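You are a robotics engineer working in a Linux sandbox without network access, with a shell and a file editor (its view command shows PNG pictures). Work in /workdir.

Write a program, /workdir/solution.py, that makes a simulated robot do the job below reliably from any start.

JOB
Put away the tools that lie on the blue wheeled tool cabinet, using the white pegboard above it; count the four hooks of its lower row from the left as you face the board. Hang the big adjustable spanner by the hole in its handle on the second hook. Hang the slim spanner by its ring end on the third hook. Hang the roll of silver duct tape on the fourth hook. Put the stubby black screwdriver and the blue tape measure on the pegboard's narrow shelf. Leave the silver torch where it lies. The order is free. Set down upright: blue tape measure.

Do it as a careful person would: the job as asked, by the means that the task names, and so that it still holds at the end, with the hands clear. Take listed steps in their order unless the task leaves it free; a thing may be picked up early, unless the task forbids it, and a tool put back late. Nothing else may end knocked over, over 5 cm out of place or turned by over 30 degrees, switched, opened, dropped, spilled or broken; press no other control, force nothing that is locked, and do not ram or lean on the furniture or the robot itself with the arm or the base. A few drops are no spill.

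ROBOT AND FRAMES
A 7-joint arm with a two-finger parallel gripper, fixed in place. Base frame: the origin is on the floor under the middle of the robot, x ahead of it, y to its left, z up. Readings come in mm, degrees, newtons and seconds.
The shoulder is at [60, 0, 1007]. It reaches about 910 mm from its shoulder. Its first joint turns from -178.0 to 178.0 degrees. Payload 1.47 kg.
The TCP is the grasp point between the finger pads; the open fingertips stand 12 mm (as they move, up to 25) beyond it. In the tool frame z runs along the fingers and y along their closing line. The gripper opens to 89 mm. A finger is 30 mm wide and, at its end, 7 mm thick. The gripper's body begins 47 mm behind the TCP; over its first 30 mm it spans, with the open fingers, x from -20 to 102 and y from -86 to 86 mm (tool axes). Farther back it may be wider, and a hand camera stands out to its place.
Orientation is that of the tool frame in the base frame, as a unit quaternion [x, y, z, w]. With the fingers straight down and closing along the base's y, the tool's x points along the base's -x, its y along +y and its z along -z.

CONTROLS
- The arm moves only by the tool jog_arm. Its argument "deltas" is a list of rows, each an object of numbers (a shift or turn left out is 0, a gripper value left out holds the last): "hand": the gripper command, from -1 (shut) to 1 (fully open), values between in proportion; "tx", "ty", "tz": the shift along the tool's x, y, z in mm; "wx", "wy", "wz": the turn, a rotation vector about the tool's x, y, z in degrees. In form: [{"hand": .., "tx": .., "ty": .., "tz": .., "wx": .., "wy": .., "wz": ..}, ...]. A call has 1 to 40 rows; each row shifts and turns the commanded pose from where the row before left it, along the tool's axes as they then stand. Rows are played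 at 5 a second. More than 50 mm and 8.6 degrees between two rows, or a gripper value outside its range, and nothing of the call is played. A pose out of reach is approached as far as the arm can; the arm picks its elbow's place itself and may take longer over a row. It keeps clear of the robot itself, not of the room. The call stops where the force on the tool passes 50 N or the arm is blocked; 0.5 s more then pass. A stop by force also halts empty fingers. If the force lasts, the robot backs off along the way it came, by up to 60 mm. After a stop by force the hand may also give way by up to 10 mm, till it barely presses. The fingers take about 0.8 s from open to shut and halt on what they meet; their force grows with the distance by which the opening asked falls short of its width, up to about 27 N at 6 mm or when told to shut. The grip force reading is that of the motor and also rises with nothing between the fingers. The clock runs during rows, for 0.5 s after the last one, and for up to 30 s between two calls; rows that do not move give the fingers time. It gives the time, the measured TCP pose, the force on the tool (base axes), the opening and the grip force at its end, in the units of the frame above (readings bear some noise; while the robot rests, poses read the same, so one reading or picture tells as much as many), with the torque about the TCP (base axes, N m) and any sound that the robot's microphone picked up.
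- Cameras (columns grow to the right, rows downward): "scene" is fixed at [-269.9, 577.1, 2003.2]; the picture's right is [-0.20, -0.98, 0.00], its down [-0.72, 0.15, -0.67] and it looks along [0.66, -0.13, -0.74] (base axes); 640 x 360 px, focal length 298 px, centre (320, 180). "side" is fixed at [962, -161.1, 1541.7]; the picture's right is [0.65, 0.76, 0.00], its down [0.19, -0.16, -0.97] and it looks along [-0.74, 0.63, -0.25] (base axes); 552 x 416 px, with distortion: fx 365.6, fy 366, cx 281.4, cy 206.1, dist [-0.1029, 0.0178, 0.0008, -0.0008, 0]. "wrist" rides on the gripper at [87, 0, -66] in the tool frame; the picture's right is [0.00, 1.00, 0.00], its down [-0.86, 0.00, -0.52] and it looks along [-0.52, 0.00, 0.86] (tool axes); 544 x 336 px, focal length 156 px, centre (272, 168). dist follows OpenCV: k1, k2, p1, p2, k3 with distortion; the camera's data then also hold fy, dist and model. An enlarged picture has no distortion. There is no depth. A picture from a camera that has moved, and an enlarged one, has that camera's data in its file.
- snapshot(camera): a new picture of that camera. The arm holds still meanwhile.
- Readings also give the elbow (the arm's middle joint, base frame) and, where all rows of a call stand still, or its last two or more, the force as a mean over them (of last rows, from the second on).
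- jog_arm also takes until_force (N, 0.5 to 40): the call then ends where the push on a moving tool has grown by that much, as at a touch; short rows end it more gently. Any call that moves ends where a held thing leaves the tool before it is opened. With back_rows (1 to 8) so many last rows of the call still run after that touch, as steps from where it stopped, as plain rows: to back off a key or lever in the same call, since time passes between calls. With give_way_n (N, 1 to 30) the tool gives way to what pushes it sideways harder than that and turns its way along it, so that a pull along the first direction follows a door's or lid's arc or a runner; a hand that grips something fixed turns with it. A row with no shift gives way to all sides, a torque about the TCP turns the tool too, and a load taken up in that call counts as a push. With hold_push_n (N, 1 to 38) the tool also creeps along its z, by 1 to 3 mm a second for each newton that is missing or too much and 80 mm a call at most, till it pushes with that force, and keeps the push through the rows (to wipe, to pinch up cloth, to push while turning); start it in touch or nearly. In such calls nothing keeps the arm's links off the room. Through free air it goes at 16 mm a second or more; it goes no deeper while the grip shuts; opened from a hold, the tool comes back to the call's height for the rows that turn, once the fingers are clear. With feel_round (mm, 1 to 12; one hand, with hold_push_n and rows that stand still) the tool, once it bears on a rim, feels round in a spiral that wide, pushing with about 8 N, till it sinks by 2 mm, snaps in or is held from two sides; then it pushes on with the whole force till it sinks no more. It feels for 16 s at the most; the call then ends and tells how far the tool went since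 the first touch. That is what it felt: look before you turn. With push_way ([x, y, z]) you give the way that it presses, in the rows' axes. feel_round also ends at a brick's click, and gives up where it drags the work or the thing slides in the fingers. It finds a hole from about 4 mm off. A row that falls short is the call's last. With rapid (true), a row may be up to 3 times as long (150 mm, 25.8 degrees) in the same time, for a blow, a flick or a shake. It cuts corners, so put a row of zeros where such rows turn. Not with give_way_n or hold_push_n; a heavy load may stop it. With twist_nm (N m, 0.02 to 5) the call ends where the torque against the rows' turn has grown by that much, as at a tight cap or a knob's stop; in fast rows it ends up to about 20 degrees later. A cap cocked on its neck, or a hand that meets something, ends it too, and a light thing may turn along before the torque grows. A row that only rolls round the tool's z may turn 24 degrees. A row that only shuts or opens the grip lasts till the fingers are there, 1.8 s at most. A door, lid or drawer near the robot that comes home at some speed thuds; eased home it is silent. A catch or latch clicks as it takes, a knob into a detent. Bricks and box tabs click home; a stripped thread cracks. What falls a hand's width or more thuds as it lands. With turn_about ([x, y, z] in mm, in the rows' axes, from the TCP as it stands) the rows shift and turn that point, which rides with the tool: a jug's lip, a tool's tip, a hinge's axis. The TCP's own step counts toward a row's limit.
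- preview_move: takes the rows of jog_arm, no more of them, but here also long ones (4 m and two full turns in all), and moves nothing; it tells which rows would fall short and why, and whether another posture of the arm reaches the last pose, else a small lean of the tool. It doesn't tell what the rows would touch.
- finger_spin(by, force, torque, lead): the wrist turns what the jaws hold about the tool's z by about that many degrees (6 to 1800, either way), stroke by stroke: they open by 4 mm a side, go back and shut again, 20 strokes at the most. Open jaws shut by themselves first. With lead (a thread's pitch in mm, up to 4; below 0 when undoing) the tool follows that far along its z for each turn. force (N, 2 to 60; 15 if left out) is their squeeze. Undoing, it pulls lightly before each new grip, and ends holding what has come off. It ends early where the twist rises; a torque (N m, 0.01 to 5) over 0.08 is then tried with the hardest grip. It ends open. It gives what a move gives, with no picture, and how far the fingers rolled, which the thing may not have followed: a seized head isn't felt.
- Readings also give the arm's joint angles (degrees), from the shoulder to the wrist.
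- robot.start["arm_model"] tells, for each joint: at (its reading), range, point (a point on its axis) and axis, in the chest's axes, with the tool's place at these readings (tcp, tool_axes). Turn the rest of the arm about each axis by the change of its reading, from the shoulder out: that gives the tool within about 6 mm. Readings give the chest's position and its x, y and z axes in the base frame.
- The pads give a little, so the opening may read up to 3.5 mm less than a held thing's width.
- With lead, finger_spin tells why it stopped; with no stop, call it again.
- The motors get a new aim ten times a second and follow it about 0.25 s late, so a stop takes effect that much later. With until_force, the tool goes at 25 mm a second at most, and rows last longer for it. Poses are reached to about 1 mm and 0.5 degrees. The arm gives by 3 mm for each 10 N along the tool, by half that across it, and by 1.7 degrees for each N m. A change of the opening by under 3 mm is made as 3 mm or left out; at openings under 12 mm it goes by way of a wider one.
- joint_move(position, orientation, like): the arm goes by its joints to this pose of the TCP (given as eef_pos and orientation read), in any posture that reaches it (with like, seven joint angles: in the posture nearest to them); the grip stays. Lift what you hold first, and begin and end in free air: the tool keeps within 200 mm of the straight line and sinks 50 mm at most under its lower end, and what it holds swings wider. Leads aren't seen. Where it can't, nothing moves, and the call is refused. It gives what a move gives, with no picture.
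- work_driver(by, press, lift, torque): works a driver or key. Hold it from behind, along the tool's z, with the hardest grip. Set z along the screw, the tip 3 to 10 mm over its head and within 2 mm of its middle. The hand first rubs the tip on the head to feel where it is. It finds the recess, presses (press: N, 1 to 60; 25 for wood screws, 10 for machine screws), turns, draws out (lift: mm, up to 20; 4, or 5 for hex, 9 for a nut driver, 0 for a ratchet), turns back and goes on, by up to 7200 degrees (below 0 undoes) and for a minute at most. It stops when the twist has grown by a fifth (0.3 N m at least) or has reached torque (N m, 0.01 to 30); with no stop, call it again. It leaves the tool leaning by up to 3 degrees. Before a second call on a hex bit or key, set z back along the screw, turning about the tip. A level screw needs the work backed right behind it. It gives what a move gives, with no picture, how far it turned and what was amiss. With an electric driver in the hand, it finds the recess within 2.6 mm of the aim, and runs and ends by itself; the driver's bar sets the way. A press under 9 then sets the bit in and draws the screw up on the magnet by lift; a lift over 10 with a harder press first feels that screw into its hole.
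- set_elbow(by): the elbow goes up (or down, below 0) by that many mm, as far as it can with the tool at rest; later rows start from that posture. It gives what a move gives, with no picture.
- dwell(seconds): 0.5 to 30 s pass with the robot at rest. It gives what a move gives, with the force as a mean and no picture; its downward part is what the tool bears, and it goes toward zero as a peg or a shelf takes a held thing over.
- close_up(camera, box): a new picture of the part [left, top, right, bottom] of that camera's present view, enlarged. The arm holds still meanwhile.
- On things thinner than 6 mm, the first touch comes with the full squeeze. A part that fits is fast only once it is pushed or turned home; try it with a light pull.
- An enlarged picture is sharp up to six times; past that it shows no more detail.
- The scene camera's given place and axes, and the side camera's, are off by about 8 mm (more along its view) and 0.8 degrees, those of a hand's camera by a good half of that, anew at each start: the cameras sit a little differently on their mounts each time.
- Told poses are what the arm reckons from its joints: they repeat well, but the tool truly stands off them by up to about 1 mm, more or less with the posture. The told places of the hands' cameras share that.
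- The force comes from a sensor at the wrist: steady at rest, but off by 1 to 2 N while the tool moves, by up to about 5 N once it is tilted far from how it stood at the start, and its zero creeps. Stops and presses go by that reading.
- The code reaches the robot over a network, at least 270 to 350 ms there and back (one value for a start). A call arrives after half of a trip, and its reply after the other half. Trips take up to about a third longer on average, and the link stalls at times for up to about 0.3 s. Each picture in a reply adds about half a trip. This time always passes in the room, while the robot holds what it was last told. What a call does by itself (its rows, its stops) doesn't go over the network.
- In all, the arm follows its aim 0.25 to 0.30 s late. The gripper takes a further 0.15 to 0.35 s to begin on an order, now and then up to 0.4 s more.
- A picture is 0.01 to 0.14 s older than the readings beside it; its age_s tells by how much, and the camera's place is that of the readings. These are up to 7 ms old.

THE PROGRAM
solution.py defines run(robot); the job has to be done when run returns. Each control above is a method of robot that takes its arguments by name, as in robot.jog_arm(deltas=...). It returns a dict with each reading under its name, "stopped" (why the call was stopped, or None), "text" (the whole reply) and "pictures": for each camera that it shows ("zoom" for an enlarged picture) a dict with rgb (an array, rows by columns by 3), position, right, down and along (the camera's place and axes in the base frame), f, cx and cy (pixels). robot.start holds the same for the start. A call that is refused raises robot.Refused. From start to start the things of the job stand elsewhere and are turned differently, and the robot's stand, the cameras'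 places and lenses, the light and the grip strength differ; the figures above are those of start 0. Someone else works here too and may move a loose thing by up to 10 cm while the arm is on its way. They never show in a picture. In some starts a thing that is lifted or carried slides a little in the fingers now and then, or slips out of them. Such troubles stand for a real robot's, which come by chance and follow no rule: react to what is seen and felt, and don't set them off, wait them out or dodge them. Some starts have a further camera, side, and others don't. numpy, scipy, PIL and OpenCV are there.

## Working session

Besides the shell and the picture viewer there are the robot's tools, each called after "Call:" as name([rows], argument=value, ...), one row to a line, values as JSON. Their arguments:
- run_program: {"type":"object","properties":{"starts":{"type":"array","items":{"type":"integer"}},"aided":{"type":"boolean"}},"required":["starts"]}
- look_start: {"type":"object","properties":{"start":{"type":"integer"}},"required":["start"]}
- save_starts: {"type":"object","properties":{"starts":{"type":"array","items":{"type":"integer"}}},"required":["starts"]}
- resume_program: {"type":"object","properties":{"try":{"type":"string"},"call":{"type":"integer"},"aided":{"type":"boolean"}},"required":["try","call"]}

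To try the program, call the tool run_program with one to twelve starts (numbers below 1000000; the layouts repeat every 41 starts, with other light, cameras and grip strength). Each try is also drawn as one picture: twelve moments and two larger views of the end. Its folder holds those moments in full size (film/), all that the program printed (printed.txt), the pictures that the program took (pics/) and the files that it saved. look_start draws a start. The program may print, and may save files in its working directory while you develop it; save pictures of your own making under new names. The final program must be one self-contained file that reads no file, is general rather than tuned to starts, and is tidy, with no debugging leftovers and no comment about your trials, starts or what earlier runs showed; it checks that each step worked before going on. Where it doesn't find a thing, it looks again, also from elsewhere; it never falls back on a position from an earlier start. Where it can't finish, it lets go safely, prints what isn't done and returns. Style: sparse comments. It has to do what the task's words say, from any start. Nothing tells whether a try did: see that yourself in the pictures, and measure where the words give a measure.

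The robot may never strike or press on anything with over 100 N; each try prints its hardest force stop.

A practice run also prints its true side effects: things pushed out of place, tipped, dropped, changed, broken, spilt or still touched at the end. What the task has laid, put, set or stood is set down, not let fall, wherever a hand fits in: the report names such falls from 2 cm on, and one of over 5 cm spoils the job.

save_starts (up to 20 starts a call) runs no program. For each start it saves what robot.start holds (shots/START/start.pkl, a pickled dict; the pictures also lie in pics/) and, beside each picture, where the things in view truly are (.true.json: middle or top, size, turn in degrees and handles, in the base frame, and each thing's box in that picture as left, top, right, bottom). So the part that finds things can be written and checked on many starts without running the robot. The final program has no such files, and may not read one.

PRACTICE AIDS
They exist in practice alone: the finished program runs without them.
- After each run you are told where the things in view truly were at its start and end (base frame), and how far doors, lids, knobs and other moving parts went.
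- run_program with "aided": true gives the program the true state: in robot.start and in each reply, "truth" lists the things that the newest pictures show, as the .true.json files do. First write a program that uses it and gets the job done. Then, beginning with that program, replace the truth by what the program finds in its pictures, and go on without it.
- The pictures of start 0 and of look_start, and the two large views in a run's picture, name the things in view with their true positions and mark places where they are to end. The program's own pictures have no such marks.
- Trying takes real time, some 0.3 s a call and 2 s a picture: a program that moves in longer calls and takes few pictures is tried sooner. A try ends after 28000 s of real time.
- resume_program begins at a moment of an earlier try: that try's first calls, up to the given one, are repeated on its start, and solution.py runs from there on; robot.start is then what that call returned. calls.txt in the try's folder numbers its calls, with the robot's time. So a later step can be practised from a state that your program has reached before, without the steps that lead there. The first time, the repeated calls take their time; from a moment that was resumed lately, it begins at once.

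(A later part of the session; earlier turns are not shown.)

```bash
cd /workdir/dev; wc -l src/*; cat src/10_head.py src/20_arm.py
```

```text
  153 src/10_head.py
  335 src/20_arm.py
  167 src/30_eyes.py
  133 src/35_edges.py
  232 src/40_things.py
  145 src/50_find.py
  159 src/60_plan.py
  133 src/65_scout.py
  292 src/70_job.py
 1749 total
"""Put the tools on the cabinet away on the pegboard.

Work is done in a room frame: x runs right along the board, y into the board
(its face is y = 0) and z up from the floor. Lengths are in mm, angles in degrees.
"""
import copy
from collections import namedtuple
from contextlib import suppress
from itertools import product

import cv2
import numpy as np
from scipy import ndimage
from scipy.optimize import least_squares
from scipy.spatial.transform import Rotation

X, Y, Z = np.eye(3)
inv = np.linalg.inv
rng = np.random.default_rng(0)

MAT = 960.0
CABINET, CABINET_Y = np.array([337.0, 226.0]), -208.0
RIM_WIDTH, RIM_HEIGHT = 6.5, 12.0
PEG_PITCH = 25.4
SHELF_Y, SHELF_Z, SHELF_DEPTH = -47.0, 1228.0, 86.0
HOOK_XS = PEG_PITCH * np.array([-14.5, -4.5, 4.5, 14.5])
HOOK_REACH, HOOK_RISE, TIP_LENGTH = 74.0, 9.8, 19.5
TIP_WAY = np.array([0, -0.438, 0.899])


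class Trouble(Exception):
    """A step did not work out."""


class Lost(Trouble):
    """The carried thing has left the fingers."""


class Regrip(Trouble):
    """The carried thing has to be laid down and taken anew."""


class Moved(Trouble):
    """The things on the mat are not where they were seen."""


# ---------------------------------------------------------------- geometry

def unit(v):
    v = np.asarray(v, float)
    return v / np.maximum(np.linalg.norm(v, axis=-1, keepdims=True), 1e-9)


def frame(p=(0, 0, 0), R=np.eye(3)):
    p, R = np.asarray(p, float), np.asarray(R, float)
    T = np.zeros(np.broadcast_shapes(p.shape[:-1], R.shape[:-2]) + (4, 4))
    T[..., :3, :3], T[..., :3, 3], T[..., 3, 3] = R, p, 1
    return T


def spin(axis, angle):
    a = np.radians(angle)
    i, j = (axis + 1) % 3, (axis + 2) % 3
    R = np.zeros(np.shape(a) + (3, 3))
    R[..., axis, axis] = 1
    R[..., i, i] = R[..., j, j] = np.cos(a)
    R[..., j, i], R[..., i, j] = np.sin(a), -np.sin(a)
    return R


def turn(axis, angle):
    return frame(R=spin(axis, angle))


def twist(v):
    """Frames from rows of a shift and a rotation vector."""
    v = np.asarray(v, float)
    return frame(v[..., :3], Rotation.from_rotvec(v[..., 3:], degrees=True).as_matrix())


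def untwist(T):
    return np.r_[T[:3, 3], Rotation.from_matrix(T[:3, :3]).as_rotvec(degrees=True)]


def apart(A, B):
    """Distance and angle between two poses."""
    d = untwist(inv(A) @ B)
    return np.linalg.norm(d[:3]), np.linalg.norm(d[3:])


def axes(z, x):
    z = unit(z)
    x = unit(x - np.dot(x, z) * z)
    return np.stack([x, np.cross(z, x), z], 1)


def moved(T, points):
    return np.asarray(points, float) @ np.swapaxes(T[..., :3, :3], -1, -2) + T[..., None, :3, 3]


def at(T, point):
    return T[..., :3, :3] @ np.asarray(point, float) + T[..., :3, 3]


def between(A, B, step, angle):
    """Poses from after A up to B, no more than a step or an angle apart."""
    d = untwist(inv(A) @ B)
    n = int(np.ceil(max(np.linalg.norm(d[:3]) / step, np.linalg.norm(d[3:]) / angle, 1e-6)))
    return list(A @ twist(np.arange(1, n + 1)[:, None] / n * d))


def heading(v):
    return np.degrees(np.arctan2(v[1], v[0]))


def grid(*ranges):
    return np.stack(np.meshgrid(*ranges, indexing="ij"), -1).reshape(-1, len(ranges)).astype(float)


def settled(T, rest):
    """A pose with the height and tilt of another, keeping its own place and yaw."""
    return frame((*T[:2, 3], rest[2, 3]), spin(2, heading(T[:3, :3] @ rest[0, :3])) @ rest[:3, :3])


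def block(low, high):
    """An obstacle: middle, half sizes, yaw and corner radius in plan."""
    low, high = np.array(low, float), np.array(high, float)
    return np.r_[(low + high) / 2, (high - low) / 2, 0, 0]


def gaps(balls, blocks):
    """For each ball (x, y, z, radius), its distance from the nearest block."""
    bx, by, bz, radius = np.moveaxis(balls, -1, 0).astype(np.float32, order="C")
    best = np.full_like(bx, 1e6)
    for x, y, z, hx, hy, hz, yaw, r in np.array(blocks, np.float32):
        c, s = np.cos(np.radians(yaw)), np.sin(np.radians(yaw))
        dx, dy = (c * (bx - x) + s * (by - y), c * (by - y) - s * (bx - x)) if yaw else (bx - x, by - y)
        plan = np.maximum(np.abs(dx) - (hx - r), 0) ** 2 + np.maximum(np.abs(dy) - (hy - r), 0) ** 2
        if r:
            plan = np.maximum(np.sqrt(plan) - r, 0) ** 2
        best = np.minimum(best, plan + np.maximum(np.abs(bz - z) - hz, 0) ** 2)
    return np.sqrt(best) - radius


def padded(points, margin):
    return (np.asarray(points)[:, None] + grid(*[(-margin, margin)] * 3)).reshape(-1, 3)


def carried(T, balls):
    p = moved(T, balls[:, :3])
    return np.concatenate([p, np.broadcast_to(balls[:, 3:], p.shape[:-1] + (1,))], -1)


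# ---------------------------------------------------------------- the arm

SHOULDER = np.array([60.0, 0, 1007])
UPPER, FORE, WRIST = np.array([[52.5, 0, 293], [-77.5, 0, 342.5], [-76, 0, 246.8]])
FLIP = np.diag([-1.0, -1, 1])
OPEN = 88.9
JOINT_ROOM = np.array([45, 25, 25, 25, 25, 25, 25])
ROW_KEYS = ("tx", "ty", "tz", "wx", "wy", "wz")
CRAMPED, SHORT = "there is no room for the arm", "the arm falls short"
MAST = [block((-140, 130, 700), (-60, 210, 1500)), block((-135, 80, 1495), (15, 260, 1595))]
COLUMN = [block((-10, -70, 600), (130, 70, 1070))]
UPPER_BALLS = np.array([[20, 0, 170, 70], [52, 0, 250, 62], [52, 45, 293, 62], [52, -45, 293, 62]], float)
FORE_BALLS = np.array([[-77, 0, z, 50] for z in (90, 150, 210)]
                      + [[0, -70, 0, 52], [-38, -80, 42, 46], [-77, -80, 90, 48], [-77, -40, 100, 48]], float)
YOKE_BALLS = np.array([[0, s * y, z, r] for s in (-1, 1) for y, z, r in ((35, -85, 42), (50, -40, 40), (48, 0, 44))], float)
WRIST_BALLS = np.array([[0, 0, 0, 48], [-40, 0, 10, 50], [-76, 0, -5, 50], [-76, 0, 35, 46]], float)
WRIST_SWING = np.array([[0, 0, -WRIST[2], 140]])


def finger_tip(width):
    """How far the fingertips stand beyond the TCP at an opening."""
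    return np.sqrt(55.0 ** 2 - (35.5 - (OPEN - width) / 2) ** 2) - 30


def hand_balls(width):
    tip, w = finger_tip(width), width / 2
    side = [(x, w + 4, tip - z, 4) for x in (-11, 0, 11) for z in (4, 13)]
    side += [(x, w + 7, tip - z, 7) for x in (-8, 8) for z in (20, 33)]
    side += [(0, w + 13, tip - 47, 15), (0, 44 + 0.8 * w, -44 - 0.6 * w, 12), (0, 30 + w, -40 - 0.3 * w, 12),
             (0, 31, -69, 24), (0, 25, -100, 31), (0, 17, -135, 38), (-45, 8, -100, 21)]
    middle = [(0, 0, -69, 24), (0, 0, -175, 41), (0, -45, -175, 14), (95, 0, -88, 24), (62, 0, -116, 14)]
    return np.array(side + [(x, -y, z, r) for x, y, z, r in side] + middle, float)


def links(q):
    """Frames of the upper arm, forearm, wrist yoke, wrist and tool in the base frame."""
    R3 = spin(2, q[..., 0]) @ spin(1, q[..., 1]) @ spin(2, q[..., 2])
    R4 = R3 @ spin(1, q[..., 3])
    R5 = R4 @ spin(2, q[..., 4])
    R6 = R5 @ spin(1, q[..., 5])
    elbow = SHOULDER + R3 @ UPPER
    wrist = elbow + R4 @ FORE
    return (frame(SHOULDER, R3), frame(elbow, R4), frame(wrist, R5), frame(wrist, R6),
            frame(wrist + R6 @ WRIST, R6 @ spin(2, q[..., 6]) @ FLIP))


def solve(T, limits):
    """Joint angles that give a tool pose, sampled over the last joint."""
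    q7 = np.arange(limits[6, 0], limits[6, 1], 2.0)
    R6 = T[:3, :3] @ FLIP @ spin(2, -q7)
    wrist = T[:3, 3] - SHOULDER - R6 @ WRIST
    a, b = np.linalg.norm(UPPER), np.linalg.norm(FORE)
    bend = ((wrist ** 2).sum(1) - a * a - b * b) / (2 * a * b)
    q7, R6, wrist, bend = (v[np.abs(bend) < 0.985] for v in (q7, R6, wrist, bend))
    q4 = np.degrees(np.arccos(bend) + np.arctan2(UPPER[0], UPPER[2]) - np.arctan2(FORE[0], FORE[2]))
    R4 = spin(1, q4)
    w, w3 = unit(wrist), unit(UPPER + R4 @ FORE)
    cone = (w3 * R4[:, :, 2]).sum(1)
    f3 = unit(R4[:, :, 2] - cone[:, None] * w3)
    lean = (R6[:, :, 1] * w).sum(1)
    e1 = unit(R6[:, :, 1] - lean[:, None] * w)
    swivel = -cone * lean / np.sqrt((1 - cone ** 2) * (1 - lean ** 2) + 1e-12)
    found = []
    for side in (1, -1):
        f = swivel[:, None] * e1 + side * np.sqrt(np.clip(1 - swivel ** 2, 0, 1))[:, None] * np.cross(w, e1)
        R3 = np.stack([w, f, np.cross(w, f)], 2) @ np.stack([w3, f3, np.cross(w3, f3)], 1)
        M = np.swapaxes(R3 @ R4, 1, 2) @ R6
        for s in (1, -1):
            q = np.degrees([np.arctan2(s * R3[:, 1, 2], s * R3[:, 0, 2]), s * np.arccos(np.clip(R3[:, 2, 2], -1, 1)),
                            np.arctan2(s * R3[:, 2, 1], -s * R3[:, 2, 0]), np.radians(q4),
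                            np.arctan2(-M[:, 0, 1], M[:, 1, 1]), np.arctan2(-M[:, 2, 0], M[:, 2, 2]), np.radians(q7)])
            found.append(q.T[np.abs(swivel) < 1])
    q = np.concatenate(found)
    return q[((q > limits[:, 0]) & (q < limits[:, 1])).all(1)]


def follow(q, poses, stops):
    """The postures along tool poses, as the robot turns its joints as little as it can."""
    track = []
    for T in np.repeat(poses, 2, 0):
        upper, fore, yoke, wrist, tool = links(q)
        shafts = np.stack([0 * q[..., :3] + Z, spin(2, q[..., 0])[..., 1], upper[..., :3, 2], fore[..., :3, 1],
                           yoke[..., :3, 2], wrist[..., :3, 1], tool[..., :3, 2]], -2)
        levers = tool[..., None, :3, 3] - np.stack([upper, upper, upper, fore, yoke, wrist, tool], -3)[..., :3, 3]
        effect = np.concatenate([np.cross(shafts, levers) / 300, shafts], -1)
        miss = np.concatenate([(T - tool)[..., :3, 3] / 300, np.cross(tool[..., :3, :3], T[:3, :3], axis=-2).sum(-1) / 2], -1)
        for _ in range(2):
            step = np.degrees(effect @ np.linalg.solve(np.swapaxes(effect, -1, -2) @ effect + 1e-4 * np.eye(6), miss[..., None]))[..., 0]
            effect = effect * np.where(step > 0, q < stops[:, 1], q > stops[:, 0])[..., None]
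        q = np.clip(q + step / np.maximum(np.abs(step).max(-1, keepdims=True) / 20, 1), *stops.T)
        track.append(q)
    return np.array(track[1::2])


def shortened(path, passable):
    for _ in range(80):
        if len(path) == 2:
            break
        i = rng.integers(1, len(path) - 1)
        q = path[i] + rng.random(7) * 0.6 * ((path[i - 1] + path[i + 1]) / 2 - path[i])
        if passable(path[i - 1], path[i + 1]):
            del path[i]
        elif passable(path[i - 1], q) and passable(q, path[i + 1]):
            path[i] = q
    return path


def arm_balls(q):
    return np.concatenate([carried(T, b) for T, b in zip(links(q), (UPPER_BALLS, FORE_BALLS, YOKE_BALLS, WRIST_BALLS))], -2)


def own_gap(q):
    balls = arm_balls(q)
    return np.minimum(gaps(balls, MAST).min(-1), gaps(balls[..., len(UPPER_BALLS) + len(FORE_BALLS):, :], COLUMN).min(-1))


class Arm:
    """Moves the robot in the room frame, clear of the blocks, and on long ways also of the fences."""

    def __init__(self, robot):
        self.robot, self.reading = robot, robot.start
        self.stops = np.array(robot.start["arm_model"]["range"], float)
        self.limits = self.stops + [8, -8]
        self.room = np.eye(4)
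        self.blocks, self.fences = [], []
        self.load = None
        self.held_width = None

    @property
    def pose(self):
        R = Rotation.from_quat(self.reading["orientation"]).as_matrix()
        return inv(self.room) @ frame(self.reading["eef_pos"], R)

    @property
    def joints(self):
        return np.array(self.reading["joint angles"], float)

    @property
    def width(self):
        return self.reading["width"]

    @property
    def force(self):
        return self.room[:3, :3].T @ np.array(self.reading.get("mean force", self.reading["contact_force"]))

    def tool_balls(self, width=None, load=None):
        balls = hand_balls(self.width if width is None else width)
        load = self.load if load is None else load
        return balls if load is None else np.vstack([balls, load])

    def arm_gap(self, q, blocks):
        balls = arm_balls(q)
        balls[..., :3] = moved(inv(self.room), balls[..., :3])
        return gaps(balls, blocks).min(-1)

    def margins(self, q):
        """How far postures keep from the robot itself, the blocks and the fences, and how well a load keeps over the mat."""
        tool, balls = links(q)[4], self.tool_balls()
        own = np.min([own_gap(q), gaps(carried(tool, balls), MAST + COLUMN).min(-1) - 20,
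                      4 * (150 - q[..., 3]), 4 * (160 - q[..., 5])], 0)
        tool = inv(self.room) @ tool
        room = [np.minimum(gaps(carried(tool, balls), b).min(-1), self.arm_gap(q, b)) for b in (self.blocks, self.fences)]
        x, y, z = np.moveaxis(tool[..., :3, 3], -1, 0)
        edge = np.min([CABINET[0] - np.abs(x), y - CABINET_Y + CABINET[1], MAT + 500 - z], 0)
        return np.stack([own, *room, edge + 1e3 * (self.load is None)], -1)

    def strain(self, q):
        """A cost for postures with a low elbow, a stretched arm, a straight wrist or a joint near its stop."""
        room = np.minimum(q - self.limits[:, 0], self.limits[:, 1] - q)
        return (np.clip(JOINT_ROOM - room, 0, None).sum(-1) * 3 + np.clip(np.abs(q[..., 3] - 90) - 30, 0, None) * 3
                + np.clip(18 - np.abs(q[..., 5]), 0, None) * 2 + (1300 - links(q)[1][..., 2, 3]) * 0.5)

    def handy_postures(self, T, blocks):
        q = solve(T, self.limits)
        q = q[np.unique(np.round(q / 25), axis=0, return_index=True)[1]]
        q = q[np.minimum(own_gap(q), self.arm_gap(q, blocks)) > 8]
        return q[np.argsort(self.strain(q))[:60]]

    def course(self, q, poses, blocks):
        """For postures that begin a way through the poses: whether the arm gets through, and at what cost."""
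        poses = self.room @ np.array(poses[:1] + [T for a, b in zip(poses, poses[1:]) for T in between(a, b, 30, 3)])
        track = follow(q, poses, self.stops)
        miss = (np.abs(links(track)[4] - poses[:, None]) * (100, 100, 100, 1)).max((2, 3))
        track = track[::-2]
        gap = np.minimum(own_gap(track), self.arm_gap(track, blocks)).min(0)
        free = ((track > self.stops[:, 0] + 2) & (track < self.stops[:, 1] - 2)).all((0, 2))
        good = free & (gap > 8) & (miss.max(0) < 10) & (miss[-1] < 2)
        return good, self.strain(track).max(0) + np.clip(50 - gap, 0, None) * 2 + 200 * ~good

    def postures(self, poses, blocks, bound=1e4):
        """Postures to begin a way through the poses in, and their costs, which take in those of the postures near by."""
        for T in (poses[-1], poses[0]):
            q = self.handy_postures(self.room @ T, blocks)
            if not len(q) or self.strain(q[0]) > bound:
                return q[:0], np.zeros(0)
        good, cost = self.course(q, poses, blocks)
        weight = np.exp(-((q[good, None] - q) ** 2).sum(2) / 40 ** 2)
        return q[good], weight @ cost / weight.sum(1)

    def route(self, goal):
        """Postures that lead to the goal, by growing a tree from each end."""
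        ends = np.array([self.joints, goal])
        slack, need = self.margins(ends) - 1, np.full(4, 25.0)

        def advance(a, b):
            q = np.linspace(a, b, int(np.abs(b - a).max() / 2) + 2)
            floor = (slack + 0.5 * np.abs(q[:, None] - ends).max(2, keepdims=True)).min(1)
            bad = (self.margins(q) < np.minimum(floor, need)).any(1)
            return q[int(0.8 * bad.argmax())] if bad.any() else b

        trees = [[ends[0]]], [[ends[1]]]
        for n in range(600):
            need[3] = 25 - max(n - 200, 0) / 2
            aim = np.clip(ends[0] + rng.random() * (goal - ends[0]) + rng.normal(0, 15 + n / 8, 7), *self.limits.T) if n else goal
            for tree in trees if n % 2 else trees[::-1]:
                path = min(tree, key=lambda p: np.linalg.norm(p[-1] - aim))
                tree.append(path + [advance(path[-1], aim)])
                met, aim = tree[-1][-1] is aim, tree[-1][-1]
            if met:
                return shortened(trees[0][-1] + trees[1][-1][-2::-1], lambda a, b: advance(a, b) is b)
        raise Trouble("no clear way for the arm")

    def take(self, reply):
        self.reading = reply
        if self.load is not None and (self.width < self.held_width * 0.55 or "left the tool" in (reply["stopped"] or "")):
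            self.held_width = self.load = None
            raise Lost("it slipped out of the fingers")
        return reply["stopped"]

    def nearest(self, postures, costs):
        return postures[(costs + np.linalg.norm(postures - self.joints, axis=1)).argmin()]

    def travel(self, goals, costs):
        """Go to the tool pose that the postures share, planning anew if the elbow goes its own way."""
        target = inv(self.room) @ links(goals[0])[4]
        stuck = 0
        for _ in range(14):
            way = self.route(self.nearest(goals, costs))
            dense = np.concatenate([np.linspace(a, b, int(np.abs(b - a).max()) + 2)[1:] for a, b in zip(way, way[1:])])
            poses = inv(self.room) @ links(dense)[4]
            step, angle = (40, 8) if self.load is None else (25, 6)
            rows, last = [], self.pose
            for i in range(len(poses)):
                ahead = apart(last, poses[min(i + 1, len(poses) - 1)])
                if i == len(poses) - 1 or ahead[0] > step or ahead[1] > angle:
                    rows.append(i)
                    last = poses[i]
            for n in range(0, len(rows), 12):
                leg = rows[n:n + 12]
                stop = self.jog(poses[leg], 49, 8.5)
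                if stop and "force" in stop:
                    raise Trouble(f"the arm was stopped on its way ({stop})")
                self.raise_elbow(dense[leg[-1]])
                if not self.is_at(poses[leg[-1]]):
                    stuck += 1
                    if stuck > 1:
                        self.repose(dense[leg[-1]:])
                    break
                if leg[-1] != rows[-1] and np.abs(self.joints - dense[leg[-1]]).max() > 30:
                    break
            if self.is_at(target):
                return
        raise Trouble("the arm does not get there")

    def is_at(self, T):
        distance, angle = apart(self.pose, T)
        return distance < 5 and angle < 2.5

    def raise_elbow(self, q):
        """Bring the elbow up to where a posture has it, if the wrist has room to swing."""
        rise = links(q)[1][2, 3] - self.reading["elbow"][2]
        if rise > 40 and gaps(carried(self.pose, WRIST_SWING), self.blocks).min() > 0:
            self.take(self.robot.set_elbow(by=float(rise)))

    def repose(self, ahead):
        """Let the robot change by its joints to a roomy one of the postures ahead, which is only safe in free air."""
        ends = np.array([self.joints, ahead[np.minimum(self.margins(ahead)[:, 0], 20).argmax()]])
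        for rise in (0, 60, 120):
            lifts = [between(T, frame(rise * Z) @ T, 30, 3) for T in links(ends)[4]]
            here, there = (follow(q, lift, self.stops)[-1] for q, lift in zip(ends, lifts))
            if self.margins(np.array([here, there]))[:, 1:3].min() > 70:
                self.jog([self.shifted(rise * Z)], 30)
                T = lifts[1][-1]
                with suppress(self.robot.Refused):
                    self.take(self.robot.joint_move(position=T[:3, 3].tolist(), like=there.tolist(),
                                                    orientation=Rotation.from_matrix(T[:3, :3]).as_quat().tolist()))
                return

    def reach(self, poses):
        """Go to the handiest of several tool poses; earlier ones are preferred."""
        options = []
        for rank, T in enumerate(poses):
            if gaps(carried(T, self.tool_balls()), self.blocks + self.fences).min() > 20:
                q, cost = self.postures([T], self.blocks + self.fences)
                if len(q):
                    options.append(((cost + np.linalg.norm(q - self.joints, axis=1)).min() + 6 * rank, q, cost))
        if not options:
            raise Trouble("a pose is out of reach")
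        self.travel(*min(options, key=lambda o: o[0])[1:])

    def jog(self, poses, step=12.0, angle=4.0, keep=5.0, **options):
        """Go in straight lines through the poses while the arm keeps clear; returns why it stopped, if it did."""
        path = [self.pose]
        for T in poses:
            path += between(path[-1], T, step, angle)
        while len(path) > 1:
            gap = self.arm_gap(follow(self.joints, self.room @ np.array(path[:41]), self.stops), self.blocks)
            count = np.logical_and.accumulate(gap[1:] > min(keep, gap[0] - 1)).sum()
            if not count:
                return CRAMPED
            rows = [dict(zip(ROW_KEYS, untwist(inv(a) @ b).tolist())) for a, b in zip(path[:count], path[1:])]
            stop = self.take(self.robot.jog_arm(deltas=rows, **options))
            if stop or not self.is_at(path[count]):
                return stop or SHORT
            path = path[count:]
        return None

    def feel(self, T, force, step=12.0):
        """Go to a pose until a touch; returns whether there was one."""
        stop = self.jog([T], step, until_force=force)
        if stop and "force" not in stop:
            raise Trouble(stop)
        return bool(stop)

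    def shifted(self, v):
        return frame(v) @ self.pose

    def rest(self, seconds=0.5):
        self.take(self.robot.dwell(seconds=seconds))
        return self.force

    def set_width(self, width):
        self.take(self.robot.jog_arm(deltas=[{"hand": float(np.clip(2 * width / OPEN - 1, -1, 1))}]))
```

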